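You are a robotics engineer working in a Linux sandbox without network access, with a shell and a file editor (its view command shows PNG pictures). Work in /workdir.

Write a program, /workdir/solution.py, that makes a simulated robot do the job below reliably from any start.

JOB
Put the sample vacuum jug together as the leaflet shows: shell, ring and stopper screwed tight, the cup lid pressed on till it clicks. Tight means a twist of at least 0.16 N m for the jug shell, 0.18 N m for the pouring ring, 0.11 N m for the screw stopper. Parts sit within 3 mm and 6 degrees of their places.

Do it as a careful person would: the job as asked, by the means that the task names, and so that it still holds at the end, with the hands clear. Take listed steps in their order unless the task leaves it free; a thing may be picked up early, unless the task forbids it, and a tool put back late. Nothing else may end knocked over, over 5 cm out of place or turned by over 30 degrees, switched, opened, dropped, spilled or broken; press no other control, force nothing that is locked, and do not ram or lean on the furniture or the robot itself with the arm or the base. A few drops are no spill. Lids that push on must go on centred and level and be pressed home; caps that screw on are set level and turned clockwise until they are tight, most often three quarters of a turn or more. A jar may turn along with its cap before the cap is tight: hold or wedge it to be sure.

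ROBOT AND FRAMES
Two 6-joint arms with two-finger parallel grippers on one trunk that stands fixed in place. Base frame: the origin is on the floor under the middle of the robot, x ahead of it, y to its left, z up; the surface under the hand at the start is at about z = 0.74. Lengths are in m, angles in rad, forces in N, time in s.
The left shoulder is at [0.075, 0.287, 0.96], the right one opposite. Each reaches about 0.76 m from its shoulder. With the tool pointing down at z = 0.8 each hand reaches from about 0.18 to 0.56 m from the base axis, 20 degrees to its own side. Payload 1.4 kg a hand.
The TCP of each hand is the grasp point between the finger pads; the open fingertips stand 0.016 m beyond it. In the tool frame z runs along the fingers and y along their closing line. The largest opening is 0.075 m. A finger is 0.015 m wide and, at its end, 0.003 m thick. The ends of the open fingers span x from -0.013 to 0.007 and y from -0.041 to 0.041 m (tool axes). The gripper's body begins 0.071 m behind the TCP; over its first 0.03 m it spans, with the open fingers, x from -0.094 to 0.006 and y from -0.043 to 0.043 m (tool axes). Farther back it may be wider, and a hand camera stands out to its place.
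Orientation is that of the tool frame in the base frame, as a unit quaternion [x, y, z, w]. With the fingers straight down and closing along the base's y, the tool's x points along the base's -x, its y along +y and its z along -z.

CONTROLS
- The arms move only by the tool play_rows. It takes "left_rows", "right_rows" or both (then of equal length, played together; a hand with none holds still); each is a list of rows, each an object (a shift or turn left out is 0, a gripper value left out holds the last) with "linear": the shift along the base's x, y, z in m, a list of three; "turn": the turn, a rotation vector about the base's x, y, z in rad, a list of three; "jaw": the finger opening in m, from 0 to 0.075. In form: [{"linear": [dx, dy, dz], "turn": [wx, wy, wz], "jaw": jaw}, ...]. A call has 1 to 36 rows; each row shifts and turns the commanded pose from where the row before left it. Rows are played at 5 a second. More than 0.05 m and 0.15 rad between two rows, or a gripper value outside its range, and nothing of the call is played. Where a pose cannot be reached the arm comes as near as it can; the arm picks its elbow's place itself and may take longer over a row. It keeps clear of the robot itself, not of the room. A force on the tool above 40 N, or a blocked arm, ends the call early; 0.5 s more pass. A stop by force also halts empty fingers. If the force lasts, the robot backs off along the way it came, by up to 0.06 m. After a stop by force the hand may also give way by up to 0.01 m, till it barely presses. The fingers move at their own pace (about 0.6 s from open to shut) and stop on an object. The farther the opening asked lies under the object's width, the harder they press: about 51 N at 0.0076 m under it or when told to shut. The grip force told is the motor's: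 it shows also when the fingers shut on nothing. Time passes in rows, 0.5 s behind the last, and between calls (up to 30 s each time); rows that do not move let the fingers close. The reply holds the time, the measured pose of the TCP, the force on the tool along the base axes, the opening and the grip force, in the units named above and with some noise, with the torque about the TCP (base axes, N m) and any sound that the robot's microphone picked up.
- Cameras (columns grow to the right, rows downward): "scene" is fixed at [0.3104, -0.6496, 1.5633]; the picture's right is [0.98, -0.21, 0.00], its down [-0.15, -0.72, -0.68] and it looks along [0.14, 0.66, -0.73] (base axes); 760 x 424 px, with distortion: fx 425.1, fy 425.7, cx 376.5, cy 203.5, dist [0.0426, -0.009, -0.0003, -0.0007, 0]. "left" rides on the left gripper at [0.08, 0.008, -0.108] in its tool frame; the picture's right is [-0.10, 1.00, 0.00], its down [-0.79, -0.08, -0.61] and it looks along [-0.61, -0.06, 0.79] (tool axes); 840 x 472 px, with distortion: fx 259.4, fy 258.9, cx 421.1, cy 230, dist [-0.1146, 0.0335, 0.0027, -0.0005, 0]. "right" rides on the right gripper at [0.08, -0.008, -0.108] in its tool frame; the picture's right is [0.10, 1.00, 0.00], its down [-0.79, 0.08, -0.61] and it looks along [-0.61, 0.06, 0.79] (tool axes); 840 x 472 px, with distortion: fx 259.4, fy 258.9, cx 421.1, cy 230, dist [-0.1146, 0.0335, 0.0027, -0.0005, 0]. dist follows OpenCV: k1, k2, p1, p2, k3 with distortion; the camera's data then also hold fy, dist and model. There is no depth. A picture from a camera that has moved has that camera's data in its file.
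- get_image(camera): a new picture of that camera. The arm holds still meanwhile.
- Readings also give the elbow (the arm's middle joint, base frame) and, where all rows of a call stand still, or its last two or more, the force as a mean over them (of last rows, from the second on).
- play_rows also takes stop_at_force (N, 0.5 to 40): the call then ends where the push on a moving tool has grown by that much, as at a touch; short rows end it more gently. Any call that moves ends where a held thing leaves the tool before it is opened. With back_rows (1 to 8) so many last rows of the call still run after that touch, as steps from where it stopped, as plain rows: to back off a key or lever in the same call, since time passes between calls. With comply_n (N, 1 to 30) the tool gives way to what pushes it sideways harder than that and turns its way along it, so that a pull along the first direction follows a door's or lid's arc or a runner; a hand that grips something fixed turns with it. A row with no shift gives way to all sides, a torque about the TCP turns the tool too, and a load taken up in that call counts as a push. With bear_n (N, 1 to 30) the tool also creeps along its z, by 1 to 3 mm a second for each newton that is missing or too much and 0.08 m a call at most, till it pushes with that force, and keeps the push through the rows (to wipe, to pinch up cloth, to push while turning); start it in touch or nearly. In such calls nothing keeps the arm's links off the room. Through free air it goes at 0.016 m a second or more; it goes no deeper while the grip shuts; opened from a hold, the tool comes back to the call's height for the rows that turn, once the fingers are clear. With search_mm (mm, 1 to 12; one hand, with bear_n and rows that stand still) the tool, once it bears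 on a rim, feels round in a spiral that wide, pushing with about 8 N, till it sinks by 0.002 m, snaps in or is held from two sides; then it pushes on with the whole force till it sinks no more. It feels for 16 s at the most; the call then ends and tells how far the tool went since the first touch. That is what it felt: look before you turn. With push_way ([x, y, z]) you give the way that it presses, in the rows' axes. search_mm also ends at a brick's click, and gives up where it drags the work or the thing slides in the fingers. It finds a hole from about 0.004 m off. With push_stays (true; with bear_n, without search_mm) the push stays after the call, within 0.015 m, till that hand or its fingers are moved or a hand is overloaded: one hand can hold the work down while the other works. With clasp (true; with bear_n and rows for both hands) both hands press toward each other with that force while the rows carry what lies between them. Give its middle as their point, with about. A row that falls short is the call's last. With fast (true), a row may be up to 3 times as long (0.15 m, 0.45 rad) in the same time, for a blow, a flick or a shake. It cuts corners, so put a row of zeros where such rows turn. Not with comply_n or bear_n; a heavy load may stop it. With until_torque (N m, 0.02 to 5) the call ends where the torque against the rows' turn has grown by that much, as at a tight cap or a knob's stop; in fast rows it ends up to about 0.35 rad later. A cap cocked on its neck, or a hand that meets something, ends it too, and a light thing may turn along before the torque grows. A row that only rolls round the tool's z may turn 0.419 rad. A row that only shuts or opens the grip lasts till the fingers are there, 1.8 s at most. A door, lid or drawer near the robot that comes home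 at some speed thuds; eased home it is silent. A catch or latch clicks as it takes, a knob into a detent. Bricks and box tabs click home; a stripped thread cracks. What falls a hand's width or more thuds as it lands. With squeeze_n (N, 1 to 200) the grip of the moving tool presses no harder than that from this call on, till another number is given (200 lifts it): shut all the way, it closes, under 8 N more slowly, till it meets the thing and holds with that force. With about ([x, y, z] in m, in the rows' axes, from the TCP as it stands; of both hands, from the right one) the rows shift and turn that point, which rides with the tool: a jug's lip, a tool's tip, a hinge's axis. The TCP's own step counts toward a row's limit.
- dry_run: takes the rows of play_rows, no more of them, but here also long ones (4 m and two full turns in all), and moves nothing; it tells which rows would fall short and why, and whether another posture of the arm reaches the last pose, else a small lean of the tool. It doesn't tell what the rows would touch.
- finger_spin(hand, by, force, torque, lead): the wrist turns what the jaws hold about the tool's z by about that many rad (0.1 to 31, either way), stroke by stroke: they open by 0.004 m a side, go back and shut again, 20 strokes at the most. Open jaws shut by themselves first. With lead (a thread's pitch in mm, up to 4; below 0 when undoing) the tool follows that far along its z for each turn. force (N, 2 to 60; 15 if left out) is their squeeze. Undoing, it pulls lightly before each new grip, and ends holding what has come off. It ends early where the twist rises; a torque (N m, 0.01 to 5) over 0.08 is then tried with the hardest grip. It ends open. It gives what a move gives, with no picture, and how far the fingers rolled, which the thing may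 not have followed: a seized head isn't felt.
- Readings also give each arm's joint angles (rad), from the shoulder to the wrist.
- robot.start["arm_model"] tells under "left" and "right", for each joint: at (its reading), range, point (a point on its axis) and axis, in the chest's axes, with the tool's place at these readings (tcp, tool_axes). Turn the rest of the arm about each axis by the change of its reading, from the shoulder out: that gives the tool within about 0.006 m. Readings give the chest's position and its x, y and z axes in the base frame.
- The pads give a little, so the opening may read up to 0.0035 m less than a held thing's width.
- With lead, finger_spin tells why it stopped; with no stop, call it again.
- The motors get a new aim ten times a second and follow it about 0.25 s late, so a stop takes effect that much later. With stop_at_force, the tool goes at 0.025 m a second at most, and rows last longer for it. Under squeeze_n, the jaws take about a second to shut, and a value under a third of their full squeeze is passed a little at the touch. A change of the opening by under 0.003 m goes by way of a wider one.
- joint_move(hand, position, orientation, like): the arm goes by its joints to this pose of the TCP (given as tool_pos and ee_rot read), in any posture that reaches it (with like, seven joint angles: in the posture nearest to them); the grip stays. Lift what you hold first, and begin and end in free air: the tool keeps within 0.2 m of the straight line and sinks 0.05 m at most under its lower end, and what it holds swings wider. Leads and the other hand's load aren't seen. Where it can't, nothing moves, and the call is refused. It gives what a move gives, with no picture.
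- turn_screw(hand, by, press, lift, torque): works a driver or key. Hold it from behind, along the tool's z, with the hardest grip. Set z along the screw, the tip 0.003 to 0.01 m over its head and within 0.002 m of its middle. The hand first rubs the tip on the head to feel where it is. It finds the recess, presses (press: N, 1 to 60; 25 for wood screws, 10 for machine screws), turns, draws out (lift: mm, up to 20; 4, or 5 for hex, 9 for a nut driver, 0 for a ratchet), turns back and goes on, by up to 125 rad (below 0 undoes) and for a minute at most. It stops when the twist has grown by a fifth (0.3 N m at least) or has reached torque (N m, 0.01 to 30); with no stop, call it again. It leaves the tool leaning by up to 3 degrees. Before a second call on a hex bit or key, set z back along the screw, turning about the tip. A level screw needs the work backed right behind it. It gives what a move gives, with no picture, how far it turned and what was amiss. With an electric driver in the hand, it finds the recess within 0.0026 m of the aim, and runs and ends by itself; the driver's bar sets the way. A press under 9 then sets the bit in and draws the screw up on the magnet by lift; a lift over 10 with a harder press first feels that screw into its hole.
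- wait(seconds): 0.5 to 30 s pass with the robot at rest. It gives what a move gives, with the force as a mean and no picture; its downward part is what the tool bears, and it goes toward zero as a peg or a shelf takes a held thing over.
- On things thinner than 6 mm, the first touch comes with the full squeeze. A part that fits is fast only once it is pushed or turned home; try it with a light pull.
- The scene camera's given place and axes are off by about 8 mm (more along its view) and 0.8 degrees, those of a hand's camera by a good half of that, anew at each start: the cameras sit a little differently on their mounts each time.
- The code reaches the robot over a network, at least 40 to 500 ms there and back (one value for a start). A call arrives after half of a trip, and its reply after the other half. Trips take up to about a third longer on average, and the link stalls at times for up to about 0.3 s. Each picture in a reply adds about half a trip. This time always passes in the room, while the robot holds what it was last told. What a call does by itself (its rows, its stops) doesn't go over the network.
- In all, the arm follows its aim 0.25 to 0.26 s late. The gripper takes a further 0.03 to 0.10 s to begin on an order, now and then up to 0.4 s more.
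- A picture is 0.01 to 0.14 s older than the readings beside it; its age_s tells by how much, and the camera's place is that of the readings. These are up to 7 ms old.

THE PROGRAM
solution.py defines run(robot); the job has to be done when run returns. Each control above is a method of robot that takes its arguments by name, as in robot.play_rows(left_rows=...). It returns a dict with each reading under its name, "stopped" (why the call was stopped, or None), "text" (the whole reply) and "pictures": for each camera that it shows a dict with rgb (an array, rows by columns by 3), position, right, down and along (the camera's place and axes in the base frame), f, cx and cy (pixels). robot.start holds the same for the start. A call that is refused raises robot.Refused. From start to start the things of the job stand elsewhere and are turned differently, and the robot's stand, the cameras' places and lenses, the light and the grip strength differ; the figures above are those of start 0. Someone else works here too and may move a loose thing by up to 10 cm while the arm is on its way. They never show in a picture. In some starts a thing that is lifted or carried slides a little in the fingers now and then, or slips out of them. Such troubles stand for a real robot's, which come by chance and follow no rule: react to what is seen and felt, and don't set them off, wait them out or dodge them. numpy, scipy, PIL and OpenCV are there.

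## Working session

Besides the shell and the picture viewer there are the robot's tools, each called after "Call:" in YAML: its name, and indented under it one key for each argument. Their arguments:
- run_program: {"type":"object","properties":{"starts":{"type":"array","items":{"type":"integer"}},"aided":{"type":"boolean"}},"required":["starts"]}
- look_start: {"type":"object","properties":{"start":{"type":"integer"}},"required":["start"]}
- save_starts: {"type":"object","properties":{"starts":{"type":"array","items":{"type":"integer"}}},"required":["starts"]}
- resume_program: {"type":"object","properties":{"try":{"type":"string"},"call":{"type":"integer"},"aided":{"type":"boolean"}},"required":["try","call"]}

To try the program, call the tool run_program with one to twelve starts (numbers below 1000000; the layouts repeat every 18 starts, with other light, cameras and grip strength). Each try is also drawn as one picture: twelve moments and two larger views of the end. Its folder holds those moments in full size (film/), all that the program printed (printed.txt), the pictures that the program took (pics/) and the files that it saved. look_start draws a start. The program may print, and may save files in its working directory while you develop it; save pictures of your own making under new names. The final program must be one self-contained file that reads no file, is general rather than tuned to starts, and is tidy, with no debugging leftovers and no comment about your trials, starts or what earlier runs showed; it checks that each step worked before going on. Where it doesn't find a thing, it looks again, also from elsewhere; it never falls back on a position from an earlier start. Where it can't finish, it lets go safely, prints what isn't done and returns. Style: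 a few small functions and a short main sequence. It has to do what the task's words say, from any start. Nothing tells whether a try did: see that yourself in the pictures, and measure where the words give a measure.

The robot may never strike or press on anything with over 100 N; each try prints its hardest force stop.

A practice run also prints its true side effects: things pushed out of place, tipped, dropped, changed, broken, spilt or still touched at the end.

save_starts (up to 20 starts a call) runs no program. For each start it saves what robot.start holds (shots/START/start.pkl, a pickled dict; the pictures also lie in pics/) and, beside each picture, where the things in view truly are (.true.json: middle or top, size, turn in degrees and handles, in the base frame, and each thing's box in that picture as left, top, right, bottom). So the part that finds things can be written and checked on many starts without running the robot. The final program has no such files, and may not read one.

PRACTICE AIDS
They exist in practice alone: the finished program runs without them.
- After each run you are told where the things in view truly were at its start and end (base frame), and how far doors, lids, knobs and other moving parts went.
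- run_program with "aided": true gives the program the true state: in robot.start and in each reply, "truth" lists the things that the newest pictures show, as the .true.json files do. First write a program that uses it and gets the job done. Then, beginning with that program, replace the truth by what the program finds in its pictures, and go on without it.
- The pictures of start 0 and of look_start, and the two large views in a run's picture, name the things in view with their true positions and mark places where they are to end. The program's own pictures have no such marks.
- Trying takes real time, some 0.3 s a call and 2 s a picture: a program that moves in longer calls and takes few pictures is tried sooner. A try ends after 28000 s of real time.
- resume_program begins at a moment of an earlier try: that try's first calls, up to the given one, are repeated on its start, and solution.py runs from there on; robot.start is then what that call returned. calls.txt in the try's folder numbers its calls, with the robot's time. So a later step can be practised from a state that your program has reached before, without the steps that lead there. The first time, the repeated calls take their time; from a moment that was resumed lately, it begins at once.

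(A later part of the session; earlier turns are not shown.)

```bash
cd /workdir && cat src/g_work.py src/h_main.py src/dev.py e10.py
```

```text
# ---------------------------------------------------------------- picking and placing

# For each part, in the leaflet's order: what it goes on and its foot's height over that one's foot; then how far
# above that seat it passes the rim that guides it, and where it comes to rest before it is screwed or pressed (mm).
SEATS = {"cushion": ("base", 3.3, 5, 0), "liner": ("base", 11.7, 5, 0), "seal": ("liner", 124.6, 35, 0), "shell": ("base", 9.5, 12.5, 6),
         "handle": ("shell", 138.3, 29.5, 0), "ring": ("shell", 150.7, 17, 5), "stopper": ("ring", 0, 29.5, 5), "cup": ("ring", 20, 9.5, 3)}
PROBES = [(0, 0)] * 2 + [(r * MM * np.cos(2.4 * i), r * MM * np.sin(2.4 * i)) for i, r in enumerate(np.linspace(0.8, 2.6, 14))]
HANDLE_RESTS = [turn(1, 19 * DEG) @ turn(0, side * 91 * DEG) for side in (1, -1)] + [turn(1, -43.7 * DEG)]
SEEN = 0.25  # the least match at which a thing counts as seen where it is expected


def measure(bench, arm, target=None, reach=10):
    """Measures in one picture how the part lies in the fingers and, if given, where the target is; returns the target's match."""
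    part, view, best = arm.held, arm.look(), (-1, None, None)
    view.doubt, starts = WOBBLE / 10, [(thing, thing.pose) for thing in (part, target) if thing]
    for looseness in (1, 3):
        for thing, thing.pose in starts:
            doubts = {part: doubt(np.array([1.5, 1, 1.5]) * looseness, np.array([1.5, 2, 1.5]) * looseness, arm.tool @ shift(*PAD), part.pose[:3, 3])}
        if target:
            doubts[target] = doubt((reach / 3, reach / 3, reach / 4), (0.3, 0.3, 0))
        match = adjust([view], doubts, (reach * looseness ** 0.7, 4, 2.5), bench.things, tries=200 * looseness)
        best = max(best, (match[part] - 0.02 * looseness, match, [(thing, thing.pose) for thing in doubts]), key=lambda found: found[0])
        if match[part] > 0.45:
            break
    for thing, thing.pose in best[2]:
        log(" measure", thing.name, round(best[1][thing], 2), gap(dict(starts)[thing], thing.pose) / np.repeat([MM, DEG], 3), "off truth", off_truth(thing)) #D
    keep("measure_" + part.name, [view], bench) #D
    arm.grip = inverse(arm.tool) @ part.pose
    if best[0] < 0.15:
        raise Trouble(f"the {part.name} is not seen in the fingers")
    return best[1].get(target)


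def pick(bench, part, grasp):
    """Takes the part in the fingers and lifts it."""
    arm, grip, width = grasp
    bench.travel(arm, arm.joints(backed(part.pose @ inverse(grip), HOVER)), jaw=opening(width))
    view, expected = arm.look(), part.pose
    match = refit(part, [view], bench.things)
    keep("hover_" + part.name, [view], bench) #D
    log("pick", part.name, arm.name, "width", width, "tilt", round(180 - lean(part.pose @ inverse(grip)) / DEG), "match", round(match, 2), "moved", gap(expected, part.pose) / np.repeat([MM, DEG], 3), "off truth", off_truth(part)) #D
    if match < SEEN or bench.leeway(grasp, part, part.pose, HOVER, 0.012) < -5 * MM:
        part.pose = expected
        raise Trouble(f"the {part.name} is not where it was")
    tool = part.pose @ inverse(grip)
    arm.servo(backed(tool, 0.025), PAD, 1.5 * MM)
    miss = arm.servo(tool, PAD, 0.8 * MM, 5 * MM)
    log(" at grasp", miss / np.repeat([MM, DEG], 3), arm.force, arm.trim / np.repeat([MM, DEG], 3)) #D
    if np.linalg.norm(miss[:3]) > 6 * MM:
        raise Trouble(f"the fingers do not get to the {part.name}")
    arm.play([], jaw=0, rest=1)
    log(" closed", arm.width, arm.miss(tool, PAD) / np.repeat([MM, DEG], 3), arm.force) #D
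    if not max(width - 4.5 * MM, 0.5 * MM) < arm.width < width + 3 * MM:
        raise Trouble(f"the fingers have not shut on the {part.name}")
    arm.held, arm.grip = part, inverse(arm.tool) @ part.pose
    arm.glide(raised(tool, HOVER), step=0.012)
    measure(bench, arm)


def release(arm):
    """Opens the fingers and draws the hand back."""
    arm.glide(arm.tool)
    arm.held = None
    arm.play([], jaw=opening(arm.width, 0.006), rest=2)
    arm.glide(backed(arm.tool, HOVER))


def sink(arm, goal, rim=-1.0, give=5.5 * MM):
    """Lowers the held part towards goal until it rests on something; returns how far above goal it is.

    It is kept centred on the way, most carefully at the height of the rim that it has to pass.
    """
    tool, point = goal @ inverse(arm.grip), arm.grip[:3, 3]
    miss = arm.miss(tool, point)
    height, pauses = -miss[2], 6
    while -miss[2] - height < give and height > -0.015:
        at_rim = -2 * MM < -miss[2] - rim < 5 * MM and -miss[2] - height < 3.5 * MM
        if at_rim and np.hypot(*miss[:2]) > 0.5 * MM and pauses:
            pauses -= 1
        else:
            height -= 1.5 * MM if at_rim else np.clip(max(-miss[2] - rim, min(rim + miss[2], -miss[2])) / 4, 2 * MM, 5 * MM)
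        arm.glide(raised(tool, height))
        miss = arm.miss(tool, point)
        log("  sink", round(height / MM, 1), miss / np.repeat([MM, DEG], 3), arm.force, arm.moment) #D
        if -miss[2] - height < 3.5 * MM:
            arm.trim[:2] += 0.5 * miss[:2]
    return -miss[2]


def set_down(bench, arm, goal):
    """Puts the held part down on the table at goal and notes how it has come to lie."""
    part = arm.held
    bench.travel(arm, arm.joints(raised(goal @ inverse(arm.grip), HOVER)))
    measure(bench, arm)
    arm.servo(raised(goal @ inverse(arm.grip), 0.01), arm.grip[:3, 3], 1.5 * MM)
    sink(arm, goal)
    release(arm)
    match = refit(part, [arm.look()], bench.things, tilt=3)
    log("set down", part.name, round(match, 2), off_truth(part)) #D
    if match < SEEN:
        raise Trouble(f"the {part.name} has not stayed where it was put")
    come_to_rest(part, bench.board)
    bench.travel(arm, PARKED)


def resting_poses(bench, part):
    """Poses in which the part can be put down within easy reach."""
    poses = []
    for spot in bench.free_spots(part, 10):
        for attitude in HANDLE_RESTS if part.name == "handle" else [np.eye(4)]:
            lying = attitude @ shift(*-part.middle)
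            poses += [pose @ lying for pose in spun(shift(*spot + (4 * MM - carry(lying, part.skin)[:, 2].min()) * UP), 12)]
    return np.array(poses)


def fetch(bench, part, goals, height=HOVER):
    """Picks the part up so that it can go to one of the goals, first putting it elsewhere if that helps; returns the way."""
    for _ in range(3):
        way = bench.plan(part, part.pose, goals, height)
        if way.cost > 3.5:
            stops = resting_poses(bench, part)
            onward = functools.cache(lambda index: 1 + bench.plan(part, stops[index], goals, height, (400,), 6).cost)
            relay = bench.plan(part, part.pose, stops, limit=way.cost, onward=onward)
            if relay.grasp:
                pick(bench, part, relay.grasp)
                set_down(bench, relay.grasp.arm, relay.goal)
                continue
        if way.grasp:
            pick(bench, part, way.grasp)
            return way
    raise Trouble(f"the {part.name} is out of reach")


def seat_of(bench, part):
    """The upright pose in which the part sits on the jug, turned as it is now."""
    target, height, lead, _ = SEATS[part.name]
    pose = aligned(part.pose, UP)
    pose[:3, 3] = carry(bench.parts[target].pose, np.array([0, 0, height + lead]) * MM) - lead * MM * UP
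    return pose


def headroom(bench, part):
    """How far above its seat the part clears the jug."""
    top = max(thing.pose[2, 3] + thing.height for thing in bench.jug)
    return top - seat_of(bench, part)[2, 3] + 0.015


def align(bench, arm, target, reach):
    """Measures the held part against a part of the jug; returns whether that one was seen."""
    before = target.pose
    seen = measure(bench, arm, target, reach) > SEEN
    measured, target.pose = target.pose, before
    if seen:
        bench.move_jug(target, measured)
    return seen


def offer(bench, arm, goal):
    """Brings the held part over the jug and lowers it, centred, until it rests on its seat."""
    def hover(height, tolerance):
        arm.servo(raised(seat_of(bench, part), height) @ inverse(arm.grip), arm.grip[:3, 3], tolerance)

    part = arm.held
    target, (lead, rest) = bench.parts[SEATS[part.name][0]], np.array(SEATS[part.name][2:]) * MM
    bench.travel(arm, arm.joints(raised(goal @ inverse(arm.grip), headroom(bench, part) + 0.015)))
    if not align(bench, arm, bench.parts["liner"] if part.name == "shell" else target, 12):
        raise Trouble("the jug is not where it was")
    if headroom(bench, part) > lead + 0.02:
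        hover(headroom(bench, part) - 0.008, 1 * MM)
    for attempt, offset in enumerate(PROBES):
        hover(lead + 0.011, 1 * MM)
        if attempt % 4 < 2:
            align(bench, arm, target, 5)
        left = sink(arm, shift(*offset) @ seat_of(bench, part), lead)
        log(" rests", part.name, attempt, left / MM) #D
        if left < min((lead + rest) / 2, rest + 5 * MM):
            return
    raise Trouble(f"the {part.name} does not go on")


# ---------------------------------------------------------------- screwing and pressing

TIGHT = {"shell": 0.16, "ring": 0.18, "stopper": 0.11}  # N m
MOST_PRESS = 34.0  # N


def overhead(bench, part, yaw):
    """The tool pose that holds the part on the jug from straight above."""
    return shift(*part.pose[:2, 3], seat_of(bench, part)[2, 3]) @ inverse(grip_on(yaw, 0, 0, (GRIPS[part.name][0][2] + 2) * MM))


def widest_stroke(bench, part):
    """The arm that best turns the part from above, and the yaws at which its stroke begins and ends."""
    strokes = []
    for arm in bench.arms:
        def free(yaw):
            tool = overhead(bench, part, yaw)
            distances = bench.distances(arm, arm.joints(tool), 0.075)
            return strain(arm, tool, 0.02) < 1.5 and all(distance > 0.012 for thing, distance in distances.items() if thing not in bench.jug)

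        strokes += [(arm, list(yaws)) for good, yaws in itertools.groupby(np.arange(220, -220, -10) * DEG, free) if good]
    arm, yaws = max(strokes, key=lambda stroke: len(stroke[1]), default=(None, []))
    if len(yaws) < 7:
        raise Trouble(f"there is no room to turn the {part.name}")
    spare = max(0, len(yaws) - 19) // 2
    return arm, yaws[spare], yaws[-1 - spare]


def screw(bench, part):
    """Turns the part clockwise, stroke by stroke, until it is tight.

    The jug is held by pressing it on the table: the harder the part turns, the harder it is pressed.
    """
    arm, first, last = widest_stroke(bench, part)
    width, wanted = GRIPS[part.name][0][0] * MM, TIGHT[part.name] + 0.11
    bench.travel(arm, arm.joints(raised(overhead(bench, part, first), 0.035)), jaw=opening(width, 0.008))
    press, idle, twists = 10.0, [], []
    for _ in range(9):
        before = part.pose
        match = refit(part, [arm.look()], bench.things, 6, 0.3)
        log("stroke", arm.name, first / DEG, last / DEG, round(match, 2), gap(before, part.pose)[:3] / MM, off_truth(part), [(n, REC.truth[n]["centre"], REC.truth[n]["yaw"]) for n in (part.name, "base") if n in REC.truth]) #D
        measured, part.pose = shift(*part.pose[:2, 3], before[2, 3]), before
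        if match < SEEN:
            raise Trouble(f"the {part.name} is not where it was")
        bench.move_jug(part, measured)
        arm.servo(overhead(bench, part, first), PAD, 0.8 * MM)
        for yaw in first - np.array([4, 8, 12]) * DEG:
            arm.glide(overhead(bench, part, yaw))
            idle.append(arm.moment[2])
        arm.play([], jaw=0, rest=1)
        if abs(arm.width + MM - width) > 4 * MM:
            raise Trouble(f"the fingers have not shut on the {part.name}")
        done = False
        while yaw > last and not done:
            arm.glide(overhead(bench, part, yaw), 0.008, press) if not twists or twists[-1] is None else None
            twists = [twist for twist in twists if twist is not None]
            yaw -= (4 if twists and twists[-1] > 0.07 else 12) * DEG
            arm.glide(overhead(bench, part, yaw), 0.008, press)
            twists.append(arm.moment[2] - np.mean(idle))
            log("  turn", round(yaw / DEG), press, round(twists[-1], 3), arm.miss(overhead(bench, part, yaw), PAD) / np.repeat([MM, DEG], 3), arm.force, sound(arm)) #D
            twist = np.mean(twists[-3:])
            done = twist > wanted or twists[-1] > wanted + 0.1 or press == MOST_PRESS and len(twists) > 5
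            if min(twists[-3:]) > 0.05 and len(twists) > 3 and press < MOST_PRESS and twist > 0.08:
                press, twists = min(press + 8, MOST_PRESS), twists[-1:]
        twists.append(None)
        arm.glide(nudged(arm.tool, np.zeros(6)), 0.008)
        arm.play([], jaw=opening(width, 0.006), rest=1)
        if done:
            break
        arm.play([arm.aim(overhead(bench, part, back)) for back in np.arange(yaw, first, 0.13)])
    log("screwed", part.name, done, twist, np.mean(idle)) #D
    arm.glide(raised(arm.tool, HOVER))
    if not done or twist < TIGHT[part.name] + 0.03:
        raise Trouble(f"the {part.name} does not come tight")
    part.pose = seat_of(bench, part)


def press_home(arm):
    """Presses the held part down, harder and harder, until it clicks."""
    tool = aligned(arm.held.pose, UP) @ inverse(arm.grip)
    for press in np.arange(6, MOST_PRESS + 1, 4):
        arm.glide(tool, 0.008, press)
        log("  press", press, arm.miss(tool, PAD) / np.repeat([MM, DEG], 3), arm.force, sound(arm)) #D
        if "click" in arm.reply["text"]:
            return
    raise Trouble(f"the {arm.held.name} does not click")


# ---------------------------------------------------------------- the job

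def survey(bench):
    """Pictures of the table from both hands."""
    views = []
    for arm in bench.arms:
        for q in SURVEY:
            arm.swing([q], rest=1)
            views.append(arm.look())
        arm.swing([PARKED])
    return views


def take_stock(bench):
    """Calibrates the arms and finds the board and the parts."""
    for arm in bench.arms:
        arm.swing([PARKED])
    views = survey(bench)
    for arm in bench.arms:
        fit_mount(arm, [view for view in views if view.arm is arm])
    bench.board = rough_calibration(views, bench.arms)
    match = adjust(views, {bench.board: doubt((20, 20, 0), (0, 0, 5))}, (24, 12, 6, 3), arms=bench.arms)
    log("board", match.values()) #D
    for name in ("shell", "base", "cushion", "cup", "liner", "ring", "stopper", "handle", "seal"):
        part = Thing(name)
        if find(part, views, bench.things) > 0.45:
            bench.parts[name] = part
            come_to_rest(part, bench.board)
    doubts = {part: doubt((5, 5, 0), 0) if lean(part.pose) < 1e-3 else doubt((3, 3, 2), 2) for part in bench.parts.values()}
    match = adjust(views, {bench.board: doubt((5, 5, 0), (0, 0, 1)), **doubts}, (6, 3, 3), arms=bench.arms)
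    for part in bench.parts.values(): log(part.name, round(match[part], 2), off_truth(part)) #D
    keep("survey", views, bench) #D


import pickle,time,sys,os,traceback
np.set_printoptions(precision=3,suppress=True,linewidth=200)
OUT=None
REC=None
def log(*a):
    global OUT
    if OUT is None: OUT=open('out.txt','w')
    print(f'[{REC.n if REC else 0}]',*a,file=OUT,flush=True)
def _rec(): return REC
class Rec:
    """dev wrapper: records calls, keeps the newest truth"""
    def __init__(s,robot,n=0):
        global REC
        s.r=robot; s.start=robot.start; s.Refused=robot.Refused; s.log=[]; s.n=n; s.truth={}; REC=s; s.note(robot.start)
    def note(s,r):
        for t in r.get('truth') or []: s.truth[TRUE_NAMES.get(t['name'],t['name'])]=dict(t,call=s.n)
    def __reduce__(s): return (_rec,())
    def __getattr__(s,n):
        if n.startswith('__'): raise AttributeError(n)
        def f(**k):
            r=getattr(s.r,n)(**k); s.n+=1; s.log.append((n,k,r)); s.note(r); return r
        return f
    def save(s): pickle.dump((s.start,s.log),open('rec.pkl','wb'))
TRUE_NAMES={'rubber cushion':'cushion','silvered glass liner':'liner','neck seal':'seal','jug handle':'handle','jug shell':'shell','pouring ring':'ring','screw stopper':'stopper','cup lid':'cup','jug base':'base','grey work board':'board'}
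class _P(pickle.Pickler):
    def persistent_id(s,o):
        if isinstance(o,type) and o.__name__ in globals() and globals()[o.__name__] is o and o.__module__==Thing.__module__: return o.__name__
        if isinstance(o,Rec): return 'REC'
    def reducer_override(s,o):
        if type(o).__module__==Thing.__module__ and not isinstance(o,(type,Rec)) and hasattr(o,'__dict__') and not callable(o):
            return (object.__new__,(type(o),),o.__dict__)
        return NotImplemented
class _U(pickle.Unpickler):
    def persistent_load(s,n): return globals()[n]
def checkpoint(name,obj):
    _P(open(f'ck_{name}.pkl','wb')).dump((REC.n,REC.truth,obj)); log('checkpoint',name)
def restore(path):
    n,truth,obj=_U(open(path,'rb')).load()
    if REC is not None: REC.n=n; REC.truth=truth
    return obj
def off_truth(part):
    t=REC.truth.get(part.name)
    if t is None: return None
    return f"{(carry(part.pose,part.middle)-t['centre'])/MM} lean {lean(part.pose)/DEG:.1f}/{t['tilt']} age {REC.n-t['call']}"
def keep(tag,views,bench):
    os.makedirs('keep',exist_ok=True)
    _P(open(f'keep/{REC.n:03d}_{tag}.pkl','wb')).dump((REC.n,REC.truth,(views,bench.things)))
def from_truth(bench,names):
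    for n in names:
        t=REC.truth[n]; p=bench.parts.get(n) or Thing(n); c=np.array(t['centre'])
        if t['tilt']>45: p.pose=shift(*c)@turn(2,t['yaw']*DEG)@turn(1,np.pi/2)@shift(z=-p.height/2)
        else: p.pose=shift(*c)@turn(1,-t['tilt']*DEG)@shift(z=-p.height/2)
        bench.parts[n]=p
def dev_run(main):
    def run(robot):
        robot=Rec(robot)
        try: main(robot)
        except Exception: log(traceback.format_exc()); print('EXC')
        robot.save()
    return run
def renew(bench):
    """rebuild the things of a checkpoint with the present shapes"""
    bench.board=Board(bench.board.pose)
    for p in bench.parts.values(): p.__init__(p.name,p.pose)
def resumed(path,robot):
    bench=restore(path); renew(bench); bench.robot=robot
    return bench
def sound(arm): return [l for l in arm.reply['text'].split('\n') if not l.startswith(('left','right','chest','clock'))]
def main(robot):
    bench=resumed('/workdir/runs/011_start25/ck_screwed.pkl',robot); arm=bench.arms[0]
    arm.glide(raised(arm.tool,HOVER)); shell=bench.parts['shell']; shell.pose=seat_of(bench,shell)
    screw(bench,shell)
    for a in bench.arms: bench.travel(a,PARKED)
    h=bench.parts['handle']; c=carry(h.pose,h.middle); arm=bench.arms[1]; views=[]
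    for el in (0.8,1.2):
        bench.travel(arm,bench.viewpoint(arm,c,0.25,el)); views.append(arm.look())
    log('find',find(h,views,[t for t in bench.things if t is not h]),off_truth(h)); bench.travel(arm,PARKED)
    checkpoint('tight',bench)
    for n in ('handle','ring','stopper','cup'):
        part=bench.parts[n]
        way=fetch(bench,part,spun(seat_of(bench,part)),headroom(bench,part)); arm=way.grasp.arm
        offer(bench,arm,way.goal)
        checkpoint(n+'_on',bench)
        if n=='cup': press_home(arm)
        release(arm); bench.jug.append(part)
        vs=[arm.look()]; log('check',refit(part,vs,bench.things),off_truth(part),REC.truth[n]['centre'],REC.truth['base']['centre'],gap(seat_of(bench,part),part.pose)/np.repeat([MM,DEG],3)); keep('done_'+n,vs,bench)
        bench.travel(arm,PARKED)
        if n in TIGHT:
            screw(bench,part)
            for a in bench.arms: bench.travel(a,PARKED)
        checkpoint(n,bench)
run=dev_run(main)
```

```bash
cd /workdir && cat src/f_plan.py src/c_vision.py
```

```text
# ---------------------------------------------------------------- planning

# Where a part can be held: the width there, its middle's distance from the axis, and the heights for the fingertips (mm).
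GRIPS = {"base": [(2.5, 44.6, 12.5, 14)], "cushion": [(58, 0, 2.5, 5)], "liner": [(34.5, 0, 137, 148)], "seal": [(45, 0, 3, 5)],
         "shell": [(51.5, 0, 146, 156)], "handle": [(62, 0, 0, 4)], "ring": [(59, 0, 7, 13), (44, 0, 22.5, 23)],
         "stopper": [(38.5, 0, 33, 38)], "cup": [(54, 0, 15, 26)]}
PAD = np.array([0, 0, 10 * MM])  # the middle of the fingertips in the tool frame
HOVER = 0.05
Grasp = collections.namedtuple("Grasp", "arm grip width")  # grip: the part's pose in the tool frame
Way = collections.namedtuple("Way", "cost grasp goal")


def raised(pose, height):
    return shift(z=height) @ pose


def backed(tool, distance):
    return tool @ shift(z=-distance)


def spun(pose, count=24):
    return np.array([pose @ turn(2, angle) for angle in np.linspace(0, 2 * np.pi, count, endpoint=False)])


def opening(width, room=0.012):
    return min(width + 2 * room, 0.075)


def grip_on(yaw, tilt, aside, height):
    """The grip on an upright part, with the fingers turned by yaw and leaning by tilt, their ends at height."""
    height = height + 5.5 * MM * abs(np.cos(tilt)) + 7 * MM * abs(np.sin(tilt))
    return inverse(turn(2, yaw) @ shift(0, aside, height) @ turn(1, np.pi - tilt) @ shift(*-PAD))


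def round_grip(part):
    """A random grip across the part's axis, the width between the fingers, and how poor a hold it is."""
    tilt, shallow = RANDOM.choice([RANDOM.uniform(-110, 110), RANDOM.uniform(0, 45)]) * DEG, RANDOM.uniform()
    row = RANDOM.integers(len(GRIPS[part.name]))
    width, aside, low, high = np.array(GRIPS[part.name][row]) * MM
    grip = grip_on(RANDOM.uniform(-np.pi, np.pi), tilt, aside * RANDOM.choice([-1, 1]), low + shallow * (high - low))
    return grip, width, ((tilt - 15 * DEG) / (35 * DEG)) ** 2 + shallow + 2 * row


def bow_grip(pose):
    """The same for the bow of the handle that lies at pose; the fingers mostly close level."""
    i, shallow, slant = RANDOM.integers(len(BOW) - 1), RANDOM.uniform(), RANDOM.uniform(-70, 70) * DEG
    roll = RANDOM.normal() * RANDOM.choice([0.08, 0.7])
    along = unit(BOW[i + 1] - BOW[i]) * RANDOM.choice([-1, 1])
    across = unit(np.cross(pose[2, :3], along))
    frame = shift(*(BOW[i] + RANDOM.uniform(0.3, 1) * (BOW[i + 1] - BOW[i])))
    frame[:3, :3] = np.c_[-along, across, np.cross(across, along)]
    tool = (frame @ turn(0, roll) @ shift(z=(11 - 7 * shallow) * MM) @ turn(1, slant)
            @ shift(np.clip(slant / 0.3, -1, 1) * 6.5 * MM, 0, -15.3 * MM))
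    return inverse(tool), 2 * BOW_RADIUS, 0.5 + 0.5 * i + shallow + abs(slant) + abs(roll)


def strain(arm, tool, height=0.0):
    """How awkward a tool pose is for the arm; infinite if it, or the way to it from height above, is out of reach."""
    slack, q = arm.slack(tool), arm.joints(tool)
    if slack < 0.07 or height and min(arm.slack(raised(tool, height + 0.015)), arm.slack(backed(tool, HOVER))) < 0.03:
        return np.inf
    return 0.03 / slack ** 1.5 + 0.25 * q[5] ** 2 + (q[4] - np.pi / 2) ** 2


def crowding(leeway):
    return np.inf if leeway < 2 * MM else (max(0.016 - leeway, 0) / 0.005) ** 2


def apart(some, others):
    return (cdist(some[:, :3], others[:, :3]) - some[:, 3:] - others[:, 3]).min()


class Bench:
    """The arms and what is known of the things around them."""

    def __init__(self, robot):
        self.robot, self.arms = robot, [Arm(robot, name) for name in SIDE]
        self.board, self.parts, self.jug = None, {}, []

    @property
    def things(self):
        return [self.board, *self.parts.values()]

    def other(self, arm):
        return self.arms[arm is self.arms[0]]

    def distances(self, arm, q, width, held=None, grip=None):
        """How far the arm at joint angles q, with what it holds, is from each thing, the ground and the robot."""
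        gripper, forearm, rest = arm.body(q, width)
        if held:
            skin = carry(arm.tool_at(q) @ grip, held.skin)
            gripper = np.vstack([gripper, np.c_[skin, np.zeros(len(skin))]])
        moving, other = np.vstack([gripper, forearm]), self.other(arm)
        return {**{thing: (thing.distance(moving[:, :3]) - moving[:, 3]).min() for thing in self.things if thing is not held},
                "ground": (self.board.ground(moving[:, :3]) - moving[:, 3]).min(),
                "robot": min(apart(gripper, rest), apart(moving, np.vstack(other.body(other.q, other.width))) - 0.01)}

    def clearance(self, arm, q, width, held=None, grip=None):
        return min(self.distances(arm, q, width, held, grip).values())

    def leeway(self, grasp, part, pose, height, room):
        """The room to spare when the fingers come to the part at pose, open by room a side, and lift it by height."""
        arm, grip, width = grasp
        tool, lying, least = pose @ inverse(grip), part.pose, np.inf
        part.pose = pose
        close = ["ground", part, *(thing for thing in self.jug if np.linalg.norm((thing.pose - pose)[:2, 3]) < 0.01)]
        for way, held in [(backed(tool, d), None) for d in (0, 0.012, 0.028, HOVER)] + [(raised(tool, h), part) for h in np.arange(height, 0, -0.025)]:
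            distances = self.distances(arm, arm.joints(way), opening(width, room))
            least = min(least, *(distance for thing, distance in distances.items() if thing not in close or distance < 0 and thing is not held))
            if least < 0:
                break
        part.pose = lying
        return least

    def grasps(self, part, pose, count):
        """Of some random grasps, those that are in reach at pose, with their cost."""
        for _ in range(count):
            grip, width, cost = bow_grip(pose) if part.name == "handle" and RANDOM.uniform() < 0.7 else round_grip(part)
            tool = pose @ inverse(grip)
            for arm in self.arms if tool[2, 2] < -0.2 else ():
                effort = strain(arm, tool, HOVER)
                if effort < np.inf:
                    yield cost + effort, Grasp(arm, grip, width)

    def plan(self, part, pose, goals, height=HOVER, counts=(2000, 6000, 30000), limit=np.inf, onward=lambda index: 0):
        """The cheapest way, if any costs less than limit, to take the part from pose to one of the goals.

        The goal is entered from height above, and onward tells the cost of going on from it. More and more
        grasps are tried until one is good.
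        """
        best = Way(limit, None, None)
        for count in counts:
            tried = 0
            for start, grasp in sorted(self.grasps(part, pose, count), key=lambda option: option[0]):
                if start >= best.cost or tried > count ** 0.5:
                    break
                ends = [strain(grasp.arm, goal @ inverse(grasp.grip), height) for goal in goals] if len(goals) < 30 else [0]
                if start + min(ends) < best.cost and (start := start + crowding(self.leeway(grasp, part, pose, HOVER, 0.012))) < best.cost:
                    tried += 1
                    for end, index in sorted((strain(grasp.arm, goal @ inverse(grasp.grip), height), i) for i, goal in enumerate(goals)):
                        cost = start + end
                        if cost < best.cost and (cost := cost + crowding(self.leeway(grasp, part, goals[index], height, 0.006))) < best.cost:
                            best = min(best, Way(cost + onward(index), grasp, goals[index]), key=lambda way: way.cost)
            if len(counts) > 1: log("plan", part.name, count, tried, round(best.cost, 2)) #D
            if best.cost < 3:
                break
        return best

    def move_jug(self, member, pose):
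        """Notes that one part of the jug stands at pose; the others go along."""
        step = shift(*(pose - member.pose)[:3, 3])
        for thing in self.jug:
            thing.pose = pose if thing is member else step @ thing.pose

    def free_spots(self, part, count):
        """Places for the part on the table, well apart, that are clear and handy for both arms; the best comes first."""
        spots = np.array(list(itertools.product(np.arange(0.26, 0.56, 0.01), np.arange(-0.4, 0.6, 0.01), [0])))
        spots[:, 2] = self.board.floor(spots)
        others = np.vstack([piece for thing in self.things if thing is not part for piece in thing.pieces()] + [[(0.16, y, 0) for y in spots[:100, 1]]])
        room = cdist(spots[:, :2], others[:, :2]).min(1) - part.spread
        reach = cdist(spots[:, :2], [(0.06, 0.3), (0.06, -0.3)])
        cost = np.where(room > 0.008, reach.max(1) + 4 * np.maximum(0.28 - reach.min(1), 0) + 3 * np.maximum(0.055 - room, 0), np.inf)
        best = []
        while len(best) < count and cost.min() < np.inf:
            best.append(spots[cost.argmin()])
            cost[np.linalg.norm(spots - best[-1], axis=1) < 0.1] = np.inf
        return best

    def travel(self, arm, goal, jaw=None):
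        """Takes the arm through free air to the joint angles goal."""
        def clearance(q):
            return self.clearance(arm, q, max(arm.width, jaw or 0), arm.held, arm.grip)

        def free(a, b):
            count = int(np.abs(b - a).max() / 0.04) + 2
            return all(clearance(q) > min(0.02, *(room + 0.04 * np.abs(q - end).max() for end, room in ends))
                       for q in RANDOM.permutation(np.linspace(a, b, count)[1:-1]))

        def ways():
            yield [] if free(start, goal) else None
            outward, inward = [], []
            for spread in np.linspace(0.15, 0.7, 500):
                via = start + (goal - start) * RANDOM.uniform() + spread * RANDOM.normal((0, -0.4, -0.6, 0, 0, 0))
                if arm.slack(arm.tool_at(via)) > 0.05 and np.allclose(arm.joints(arm.tool_at(via)), via, atol=0.01) and clearance(via) > 0.03:
                    out, back = free(start, via), free(via, goal)
                    outward, inward = outward + [via] * out, inward + [via] * back
                    yield [via] if out and back else None
                    yield from ([via, end] for end in inward[-6:] if out and free(via, end))
                    yield from ([first, via] for first in outward[-6:] if back and free(first, via))

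        start = arm.q
        ends = [(end, clearance(end) - 0.002) for end in (start, goal)]
        way = next((way for way in ways() if way is not None), None)
        if way is None:
            raise Trouble("no free way for the arm")
        arm.swing([*way, goal], pace=0.6 if arm.held else 1.0, jaw=jaw)

    def viewpoint(self, arm, point, distance, elevation):
        """Joint angles at which the arm's camera has a clear sight of point, or None."""
        options, home = [], np.arctan2(point[1] - 0.3 * arm.side, point[0] - 0.06)
        for spread in np.linspace(0.3, 1.5, 600):
            yaw, down, farther, twist = RANDOM.normal(size=4) * spread * (0.7, 0.2, 0.08, 1.0)
            ray = tool_pose(point, home + yaw, np.pi / 2 - np.clip(elevation + down, 0.1, 1.5)) @ shift(z=-distance - abs(farther))
            tool = ray @ turn(2, twist + np.pi / 2) @ turn(0, -0.33) @ turn(1, RANDOM.uniform(-0.5, 0.5)) @ inverse(arm.mount)
            options.append((strain(arm, tool) + (down / 0.2) ** 2 + (farther / 0.07) ** 2, tool))
        for cost, tool in sorted(options, key=lambda option: option[0]):
            q, eye = arm.joints(tool), (tool @ arm.mount)[:3, 3]
            sight = np.linspace(eye, point + 0.09 * unit(eye - point), 12)
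            if cost < np.inf and self.clearance(arm, q, arm.width) > 0.025 and all(thing.distance(sight).min() > 0.01 for thing in self.things):
                return q
        return None


# ---------------------------------------------------------------- seeing

# One finger in the tool frame (mm, y from its pad outwards): its pointed end and its root.
FINGER = [np.array(piece) * MM for piece in (
    [(7, 0, 15.3), (-6, 0, 15.3), (7, 2.5, 15.3), (-6, 2.5, 15.3), (7, 0, -12), (7, 7, -12), (-27, 0, -12), (-20, 7, -12)],
    [(7, 0, -12), (7, 7, -12), (-27, 0, -12), (-20, 7, -12), (7, 23, -50), (7, 25, -71), (7, 3, -71), (-66, 3, -63), (-45, 24, -71)])]
FINGER_EDGE = np.array([(-39.9, 0.5, -28.3), (-6.7, -0.5, 14.3), (5.9, -0.2, 15.1), (6.7, 2.5, 14.8), (7.2, 7, -12.7), (7.5, 22.4, -50.2)]) * MM
PALM = np.array(list(itertools.product((8, -94), (-50, 50), (-63, -100)))) * MM


def sample(image, pixels):
    flat = pixels.reshape(-1, 2).astype(np.float32)
    rows = np.resize(flat, (len(flat) // 4096 + 1, 4096 if len(flat) > 4095 else len(flat) + 1, 2))
    values = cv2.remap(image, rows, None, cv2.INTER_LINEAR, borderMode=cv2.BORDER_REPLICATE)
    return values.reshape(-1, *image.shape[2:])[:len(flat)].reshape(*pixels.shape[:-1], *image.shape[2:])


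def camera_pose(picture):
    pose = shift(*picture["position"])
    pose[:3, :3] = Rotation.from_matrix(np.array([picture[k] for k in ("right", "down", "along")]).T).as_matrix()
    return pose


class View:
    """One picture of a hand camera, with the joint angles at which it was taken."""

    def __init__(self, arm, picture):
        self.arm, self.rgb, self.width = arm, picture["rgb"], arm.width
        self.wobble, self.doubt = np.zeros(6), WOBBLE
        self.q = joints_for(arm.side, camera_pose(picture) @ inverse(arm.given_mount))
        self.focal = np.array([picture["f"], picture.get("fy", picture["f"])], np.float32)
        self.centre = np.array([picture["cx"] - 0.8, picture["cy"] - 1.0], np.float32)
        self.lens = [float(k) for k in picture.get("dist", np.zeros(4))[:4]]
        self.gain = 128 / np.maximum(np.percentile(self.rgb[:300].reshape(-1, 3), 65, axis=0), 20)
        self.mask = self.gripper_mask()

    @property
    def pose(self):
        return nudged(self.arm.tool_at(self.q) @ self.arm.mount, self.wobble)

    def effect(self):
        """How the camera's pose changes with each of the arm's errors."""
        pose, errors, columns = self.pose, self.arm.errors, []
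        for change in np.eye(len(errors)) * 1e-5:
            self.arm.set_errors(errors + change)
            columns.append(gap(pose, self.pose) / 1e-5)
        self.arm.set_errors(errors)
        return np.array(columns).T

    def colours(self, blur):
        """The picture with its greys made neutral and of middle brightness."""
        return cv2.GaussianBlur((self.rgb * self.gain).astype(np.float32), (0, 0), blur)

    def pixels(self, local):
        """Pixels of points in the camera's frame; far off the picture where they are not in front."""
        k1, k2, p1, p2 = self.lens
        depth = np.maximum(local[..., 2], 1e-3)
        x, y = np.clip(local[..., 0] / depth, -4, 4), np.clip(local[..., 1] / depth, -4, 4)
        r2 = x * x + y * y
        scale = 1 + r2 * (k1 + k2 * r2) + 2 * (p1 * y + p2 * x)
        return np.stack([x * scale + p2 * r2, y * scale + p1 * r2], -1) * self.focal + self.centre

    def project(self, points):
        return self.pixels(carry(inverse(self.pose).astype(points.dtype), points))

    def rays(self, pixels):
        """The directions in which the pixels look."""
        flat = (pixels - self.centre) / self.focal
        rays = np.c_[flat, np.ones(len(flat))]
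        for _ in range(8):
            rays[:, :2] += 0.7 * (pixels - self.pixels(rays)) / self.focal
        return rays @ self.pose[:3, :3].T

    def gripper_mask(self):
        mask = np.zeros(self.rgb.shape[:2], np.uint8)
        fingers = [(piece + (0, self.width / 2, 0)) * (1, side, 1) for piece in FINGER for side in (1, -1)]
        for corners in fingers + [PALM]:
            hull = cv2.convexHull(self.pixels(carry(inverse(self.arm.mount), corners)).round().astype(np.int32))
            cv2.fillConvexPoly(mask, hull, 1)
        mask[[0, -1]] = mask[:, [0, -1]] = 1
        return cv2.dilate(mask, cv2.getStructuringElement(cv2.MORPH_ELLIPSE, (7, 7)))

    def uncovered(self, things):
        """One where the picture shows neither the gripper nor any of the things, else zero."""
        mask = self.mask.copy()
        for piece in (piece for thing in things for piece in thing.pieces()):
            cv2.fillConvexPoly(mask, cv2.convexHull(self.project(piece).round().astype(np.int32)), 1)
        return (cv2.dilate(mask, np.ones((7, 7))) == 0).astype(np.float32)

    def shows(self, pixels):
        return sample(self.mask, pixels) == 0

    def outline(self, thing, pose, others=(), spacing=3):
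        """Outline of the thing at pose, without what the gripper or the others hide."""
        eye = self.pose[:3, 3]
        step = max(1.5 * MM, spacing * np.linalg.norm(eye - pose[:3, 3]) / self.focal[0])
        points, tangents = thing.outline(eye, step, pose)
        seen = self.shows(self.project(points))
        for other in dict.fromkeys(others):
            if other is not thing and seen.any():
                seen[seen] = ~other.hides(points[seen] + MM * unit(eye - points[seen]), eye)
        return points[seen], tangents[seen]

    def edges(self, points, tangents, reach):
        """The strongest edges across each outline point: offsets (px), strengths (0 to 1) and px per m."""
        back = inverse(self.pose)
        local = carry(back, points)
        at = self.pixels(local)
        along = unit(self.pixels(local + 1e-4 * tangents @ back[:3, :3].T) - at)
        across = along[:, ::-1] * (1, -1)
        gain = np.stack([((self.pixels(local + 1e-5 * axis) - at) * across).sum(1) / 1e-5 for axis in back[:3, :3].T], 1)
        steps = np.arange(-reach - 1, reach + 1.1, 0.5)
        line = at[:, None] + steps[:, None] * across[:, None]
        light = (self.colours(0.6) / 128) ** 2
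        light = np.mean([sample(light, line + k * along[:, None]) for k in (-1, 0, 1)], 0)
        slope = np.linalg.norm(light[:, 2:] - light[:, :-2], axis=2)
        before, peak, after = slope[:, :-2], slope[:, 1:-1], slope[:, 2:]
        offsets = steps[2:-2] + np.clip(0.25 * (before - after) / np.minimum(before - 2 * peak + after, -1e-9), -0.5, 0.5)
        contrast = 64 * peak / np.sqrt(light[:, 2:-2].mean(2) + 0.02)
        contrast *= (peak >= before) & (peak > after) & self.shows(line[:, 2:-2])
        best = np.argsort(-contrast, 1)[:, :6]
        return np.take_along_axis(offsets, best, 1), np.clip((np.take_along_axis(contrast, best, 1) - 4) / 14, 0, 1), gain

    def edge_distances(self):
        """For each of eight directions, how far (in quarter pixels) each pixel is from an edge that runs that way."""
        image = np.sqrt(self.colours(0.9) + 8) * 100
        slopes = [cv2.Sobel(image, -1, *way) for way in ((1, 0), (0, 1))]
        strongest = np.hypot(*slopes).argmax(2)[..., None]
        dx, dy = (np.take_along_axis(slope, strongest, 2)[..., 0] for slope in slopes)
        grain = np.median(np.hypot(dx, dy))
        edges = cv2.Canny(dx.astype(np.int16), dy.astype(np.int16), 30 + 2 * grain, 60 + 3 * grain, L2gradient=True) * (self.mask == 0) > 0
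        way = np.arctan2(dx, -dy) * (8 / np.pi)
        return np.array([np.minimum(4 * cv2.distanceTransform((~edges | (np.abs((way - i + 4) % 8 - 4) > 0.9)).astype(np.uint8), cv2.DIST_L2, 3), 255)
                         for i in range(8)]).astype(np.uint8)


def colour_match(rgb, colour):
    """From 0 to 1: how well balanced pixels match a named colour."""
    r, g, b = np.moveaxis(rgb, -1, 0) + 6
    warm, yellow, bright = (r - g) / (r + g), (g - b) / (g + b), (r + g + b) / 3
    margins = {"teal": [(-warm - 0.06) / 0.08, (yellow + 0.13) / 0.04],
               "red": [(warm - 0.17) / 0.08, (warm - yellow - 0.05) / 0.08],
               "wood": [(warm - 0.04) / 0.04, (yellow - 0.1) / 0.06, (yellow - warm + 0.02) / 0.04],
               "black": [(115 - bright) / 30, (0.14 - np.abs(warm)) / 0.06],
               "grey": [(0.14 - np.abs(warm)) / 0.06, (0.16 - yellow) / 0.06]}[colour]
    return np.clip(np.min(margins, 0), 0, 1).astype(np.float32)


def settle(offsets, strengths, jacobian, prior, reach, tries=0):
    """The step that lays the outline points on edges; it is expected near prior, with a spread of one."""
    def weigh(moved, width):
        return strengths * np.exp(-0.5 * ((offsets - moved[:, None]) / width) ** 2)

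    def descend(step, widest):
        for width in np.repeat([w for w in (12, 8, 5, 3, 2, 1.3, 0.8) if w <= widest], 5):
            moved = jacobian @ step
            votes = weigh(moved, width)
            total = votes.sum(1)
            weight = total / (total + 0.15) / (2 * width) ** 2
            miss = (votes * offsets).sum(1) / (total + 1e-9) - moved
            normal = jacobian.T @ (jacobian * weight[:, None]) + np.eye(len(step))
            step = step + 1.4 * np.linalg.solve(normal, jacobian.T @ (weight * miss) + prior - step)
        return step

    def score(step, width):
        return np.log1p(weigh(jacobian @ step, width).sum(1) / 0.15).sum() / 4 - 0.5 * ((step - prior) ** 2).sum()

    seeds = sorted(prior + RANDOM.normal(size=(tries, len(prior))), key=lambda seed: -score(seed, 2.0))
    found = [descend(np.zeros(len(prior)), reach / 2)] + [descend(seed, 2) for seed in seeds[:5]]
    return max(found, key=lambda step: score(step, 0.8))


def rigid_jacobian(points, gain, origin):
    return np.c_[gain, np.cross(points - origin, gain)]


def doubt(shifts, turns, frame=np.eye(4), origin=None):
    """How far (mm, degrees) a pose at origin may be off along and about the axes of frame, as a matrix of steps."""
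    axes, lever = frame[:3, :3], np.zeros(3) if origin is None else origin - frame[:3, 3]
    return np.block([[axes, np.cross(axes.T, lever).T], [np.zeros((3, 3)), axes]]) * np.r_[np.ones(3) * shifts * MM, np.ones(3) * turns * DEG]


def adjust(views, doubts, reaches, others=(), arms=(), tries=0):
    """Moves the things in doubts, within their doubt, until their outlines match the views.

    Each view may wobble a little, and the errors of the arms that are given are fitted along.
    Returns, for each thing, the share of its outline that lies on edges.
    """
    things, starts = list(doubts), [thing.pose for thing in doubts]
    first_view = len(ARM_DOUBT) * len(arms)
    first_thing = first_view + 6 * len(views)
    state = np.concatenate([arm.errors / ARM_DOUBT for arm in arms] + [view.wobble / view.doubt for view in views] + [np.zeros(6 * len(things))])
    for reach in reaches:
        rows = []
        for i, view in enumerate(views):
            effect = view.effect() * ARM_DOUBT if arms else None
            for j, thing in enumerate(things):
                points, tangents = view.outline(thing, thing.pose, [*things, *others], 5 if arms else 3)
                if len(points) > 5:
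                    offsets, strengths, gain = view.edges(points, tangents, reach)
                    jacobian, camera = np.zeros((len(points), len(state))), -rigid_jacobian(points, gain, view.pose[:3, 3])
                    if arms:
                        jacobian[:, len(ARM_DOUBT) * arms.index(view.arm):][:, :len(ARM_DOUBT)] = camera @ effect
                    jacobian[:, first_view + 6 * i:][:, :6] = camera * view.doubt
                    jacobian[:, first_thing + 6 * j:][:, :6] = rigid_jacobian(points, gain, thing.pose[:3, 3]) @ doubts[thing]
                    rows.append((offsets, strengths, jacobian, np.full((len(points), 1), j)))
        if not rows:
            return dict.fromkeys(things, 0.0)
        offsets, strengths, jacobian, owners = (np.vstack(column) for column in zip(*rows))
        step = settle(offsets, strengths, jacobian, -state, reach, tries * (reach > 4))
        state = state + step
        for arm, errors in zip(arms, state[:first_view].reshape(-1, len(ARM_DOUBT))):
            arm.set_errors(errors * ARM_DOUBT)
        for view, wobble in zip(views, state[first_view:first_thing].reshape(-1, 6)):
            view.wobble = wobble * view.doubt
        for thing, start, change in zip(things, starts, state[first_thing:].reshape(-1, 6)):
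            thing.pose = nudged(start, doubts[thing] @ change)
    hits = (strengths * (np.abs(offsets - (jacobian @ step)[:, None]) < 1.0)).max(1)
    return {thing: hits[owners[:, 0] == j].sum() / ((owners == j).sum() + 10) for j, thing in enumerate(things)}


# ---------------------------------------------------------------- calibrating the arms

# Doubt in an arm's joint zeros, its foot's place, its camera's place and axes relative to the fingers, and its foot's tilt.
ARM_DOUBT = np.r_[np.array([0.6, 0.3, 0.25, 4, 4, 4]) * DEG, np.array([3, 3, 3, 0.3, 0.3, 0.3]) * MM, np.full(5, 0.3 * DEG)]
MOUNT_DOUBT = np.r_[np.array([3, 3, 8]) * MM, np.full(3, 0.3 * DEG)]
WOBBLE = np.r_[np.full(3, 0.4 * MM), np.full(3, 0.08 * DEG)]


def fit_mount(arm, views):
    """Finds where the camera sits on the gripper from the edges of the fingers in its pictures."""
    lines = [(a * (1, side, 1), b * (1, side, 1)) for side in (1, -1)
             for a, b in itertools.pairwise(FINGER_EDGE + (0, views[0].width / 2, 0))]
    points, tangents = np.array([(a + (b - a) * f, unit(b - a)) for a, b in lines
                                 for f in np.linspace(0.15, 0.85, 2 + int(np.linalg.norm(b - a) / 0.003))]).transpose(1, 0, 2)
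    state = np.zeros(6)
    for view in views:
        view.mask[:] = 0
    for reach, tries in ((24, 600), (6, 0), (3, 0)):
        rows = []
        for view in views:
            tool, camera = arm.tool_at(view.q), view.pose
            offsets, strengths, gain = view.edges(carry(tool, points), tangents @ tool[:3, :3].T, reach)
            rows.append((offsets, strengths, -rigid_jacobian(carry(inverse(arm.mount), points), gain @ camera[:3, :3], 0) * MOUNT_DOUBT))
        state = state + settle(*(np.vstack(column) for column in zip(*rows)), -state, reach, tries)
        arm.mount = arm.seen_mount = arm.given_mount @ nudged(np.eye(4), state * MOUNT_DOUBT)
    for view in views:
        view.mask = view.gripper_mask()


def rough_calibration(views, arms):
    """First figures for the wrists' errors and the board's place, from where the wooden post shows."""
    sightings = []
    for view in views:
        wood = ((colour_match(view.colours(1.5), "wood") > 0.5) & (view.mask == 0)).astype(np.uint8)
        count, labels, stats, middles = cv2.connectedComponentsWithStats(wood)
        for i in 1 + np.flatnonzero(stats[1:, 4] > 600):
            cut = view.mask[cv2.dilate((labels == i).astype(np.uint8), np.ones((5, 5))) > 0].any()
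            sightings.append((view, middles[i], 12 if cut else 3))
    places = np.array(list(itertools.product(np.arange(0.2, 0.9, 0.01), np.arange(-0.7, 0.7, 0.01), [BOARD_Z + 0.045])))
    apart = np.array([np.linalg.norm(view.project(places) - middle, axis=1) for view, middle, _ in sightings]).reshape(-1, len(places))
    best = np.exp(-0.5 * (apart / 30) ** 2).sum(0).argmax()
    sightings = list(itertools.compress(sightings, apart[:, best] < 80))
    if len(sightings) < 4:
        raise Trouble("the work board is not in sight")

    def misses(x):
        for arm, errors in zip(arms, x[2:].reshape(2, 3)):
            arm.set_errors(np.r_[0, 0, 0, errors, np.zeros(11)])
        seen = np.ravel([(view.project(np.array([*x[:2], BOARD_Z + 0.045])) - middle) / doubt for view, middle, doubt in sightings])
        return np.r_[seen / (1 + seen ** 2 / 4) ** 0.25, x[2:] / (3 * DEG)]

    x = least_squares(misses, np.r_[places[best, :2], np.zeros(6)], x_scale=0.01).x
    misses(x)
    return Board(shift(*(x[:2] - FIXTURES["post"]), BOARD_Z))
```

Call:
resume_program:
  try: "011_start25"
  call: 474
  aided: true

```text
start 25: the program ran to its end; ended at 1003 s after 313 calls; force stops 0; side effects: none; picture: runs/012_start25/film.png
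truly, at the start (base frame, m): rubber cushion middle [0.503, 0.443, 0.755], turned 50.0 degrees; silvered glass liner middle [0.604, 0.383, 0.829], turned -171.0 degrees; neck seal middle [0.52, -0.104, 0.755], turned 11.0 degrees; jug handle middle [0.63, -0.086, 0.763], turned 77.0 degrees; jug shell middle [0.47, 0.638, 0.833], turned -143.0 degrees; pouring ring middle [0.356, 0.331, 0.755], turned 169.0 degrees; screw stopper middle [0.383, 0.196, 0.763], turned 46.0 degrees; cup lid middle [0.476, 0.07, 0.766], turned 170.0 degrees; tea towel middle [0.373, -0.247, 0.78], its own corners [[0.345, -0.214, 0.745], [0.468, -0.292, 0.745], [0.437, -0.208, 0.745], [0.272, -0.221, 0.745]], 17% lying open; jug base middle [0.555, 0.27, 0.76], turned -90.0 degrees; blue towel tub middle [0.39, -0.265, 0.767], turned -90.0 degrees; grey work board middle [0.605, 0.27, 0.8], turned -90.0 degrees
truly, at the end (base frame, m): jug handle middle [0.283, -0.013, 0.851], turned -48.0 degrees; jug shell middle [0.264, 0.008, 0.834], turned 69.0 degrees; pouring ring middle [0.264, 0.008, 0.917], turned 83.0 degrees; screw stopper middle [0.264, 0.008, 0.931], turned 45.0 degrees; cup lid middle [0.476, 0.07, 0.766], turned 170.0 degrees; tea towel middle [0.373, -0.247, 0.78], its own corners [[0.345, -0.214, 0.745], [0.468, -0.292, 0.745], [0.437, -0.208, 0.745], [0.272, -0.221, 0.745]], 17% lying open; blue towel tub middle [0.39, -0.265, 0.767], turned -90.0 degrees
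EXC
```

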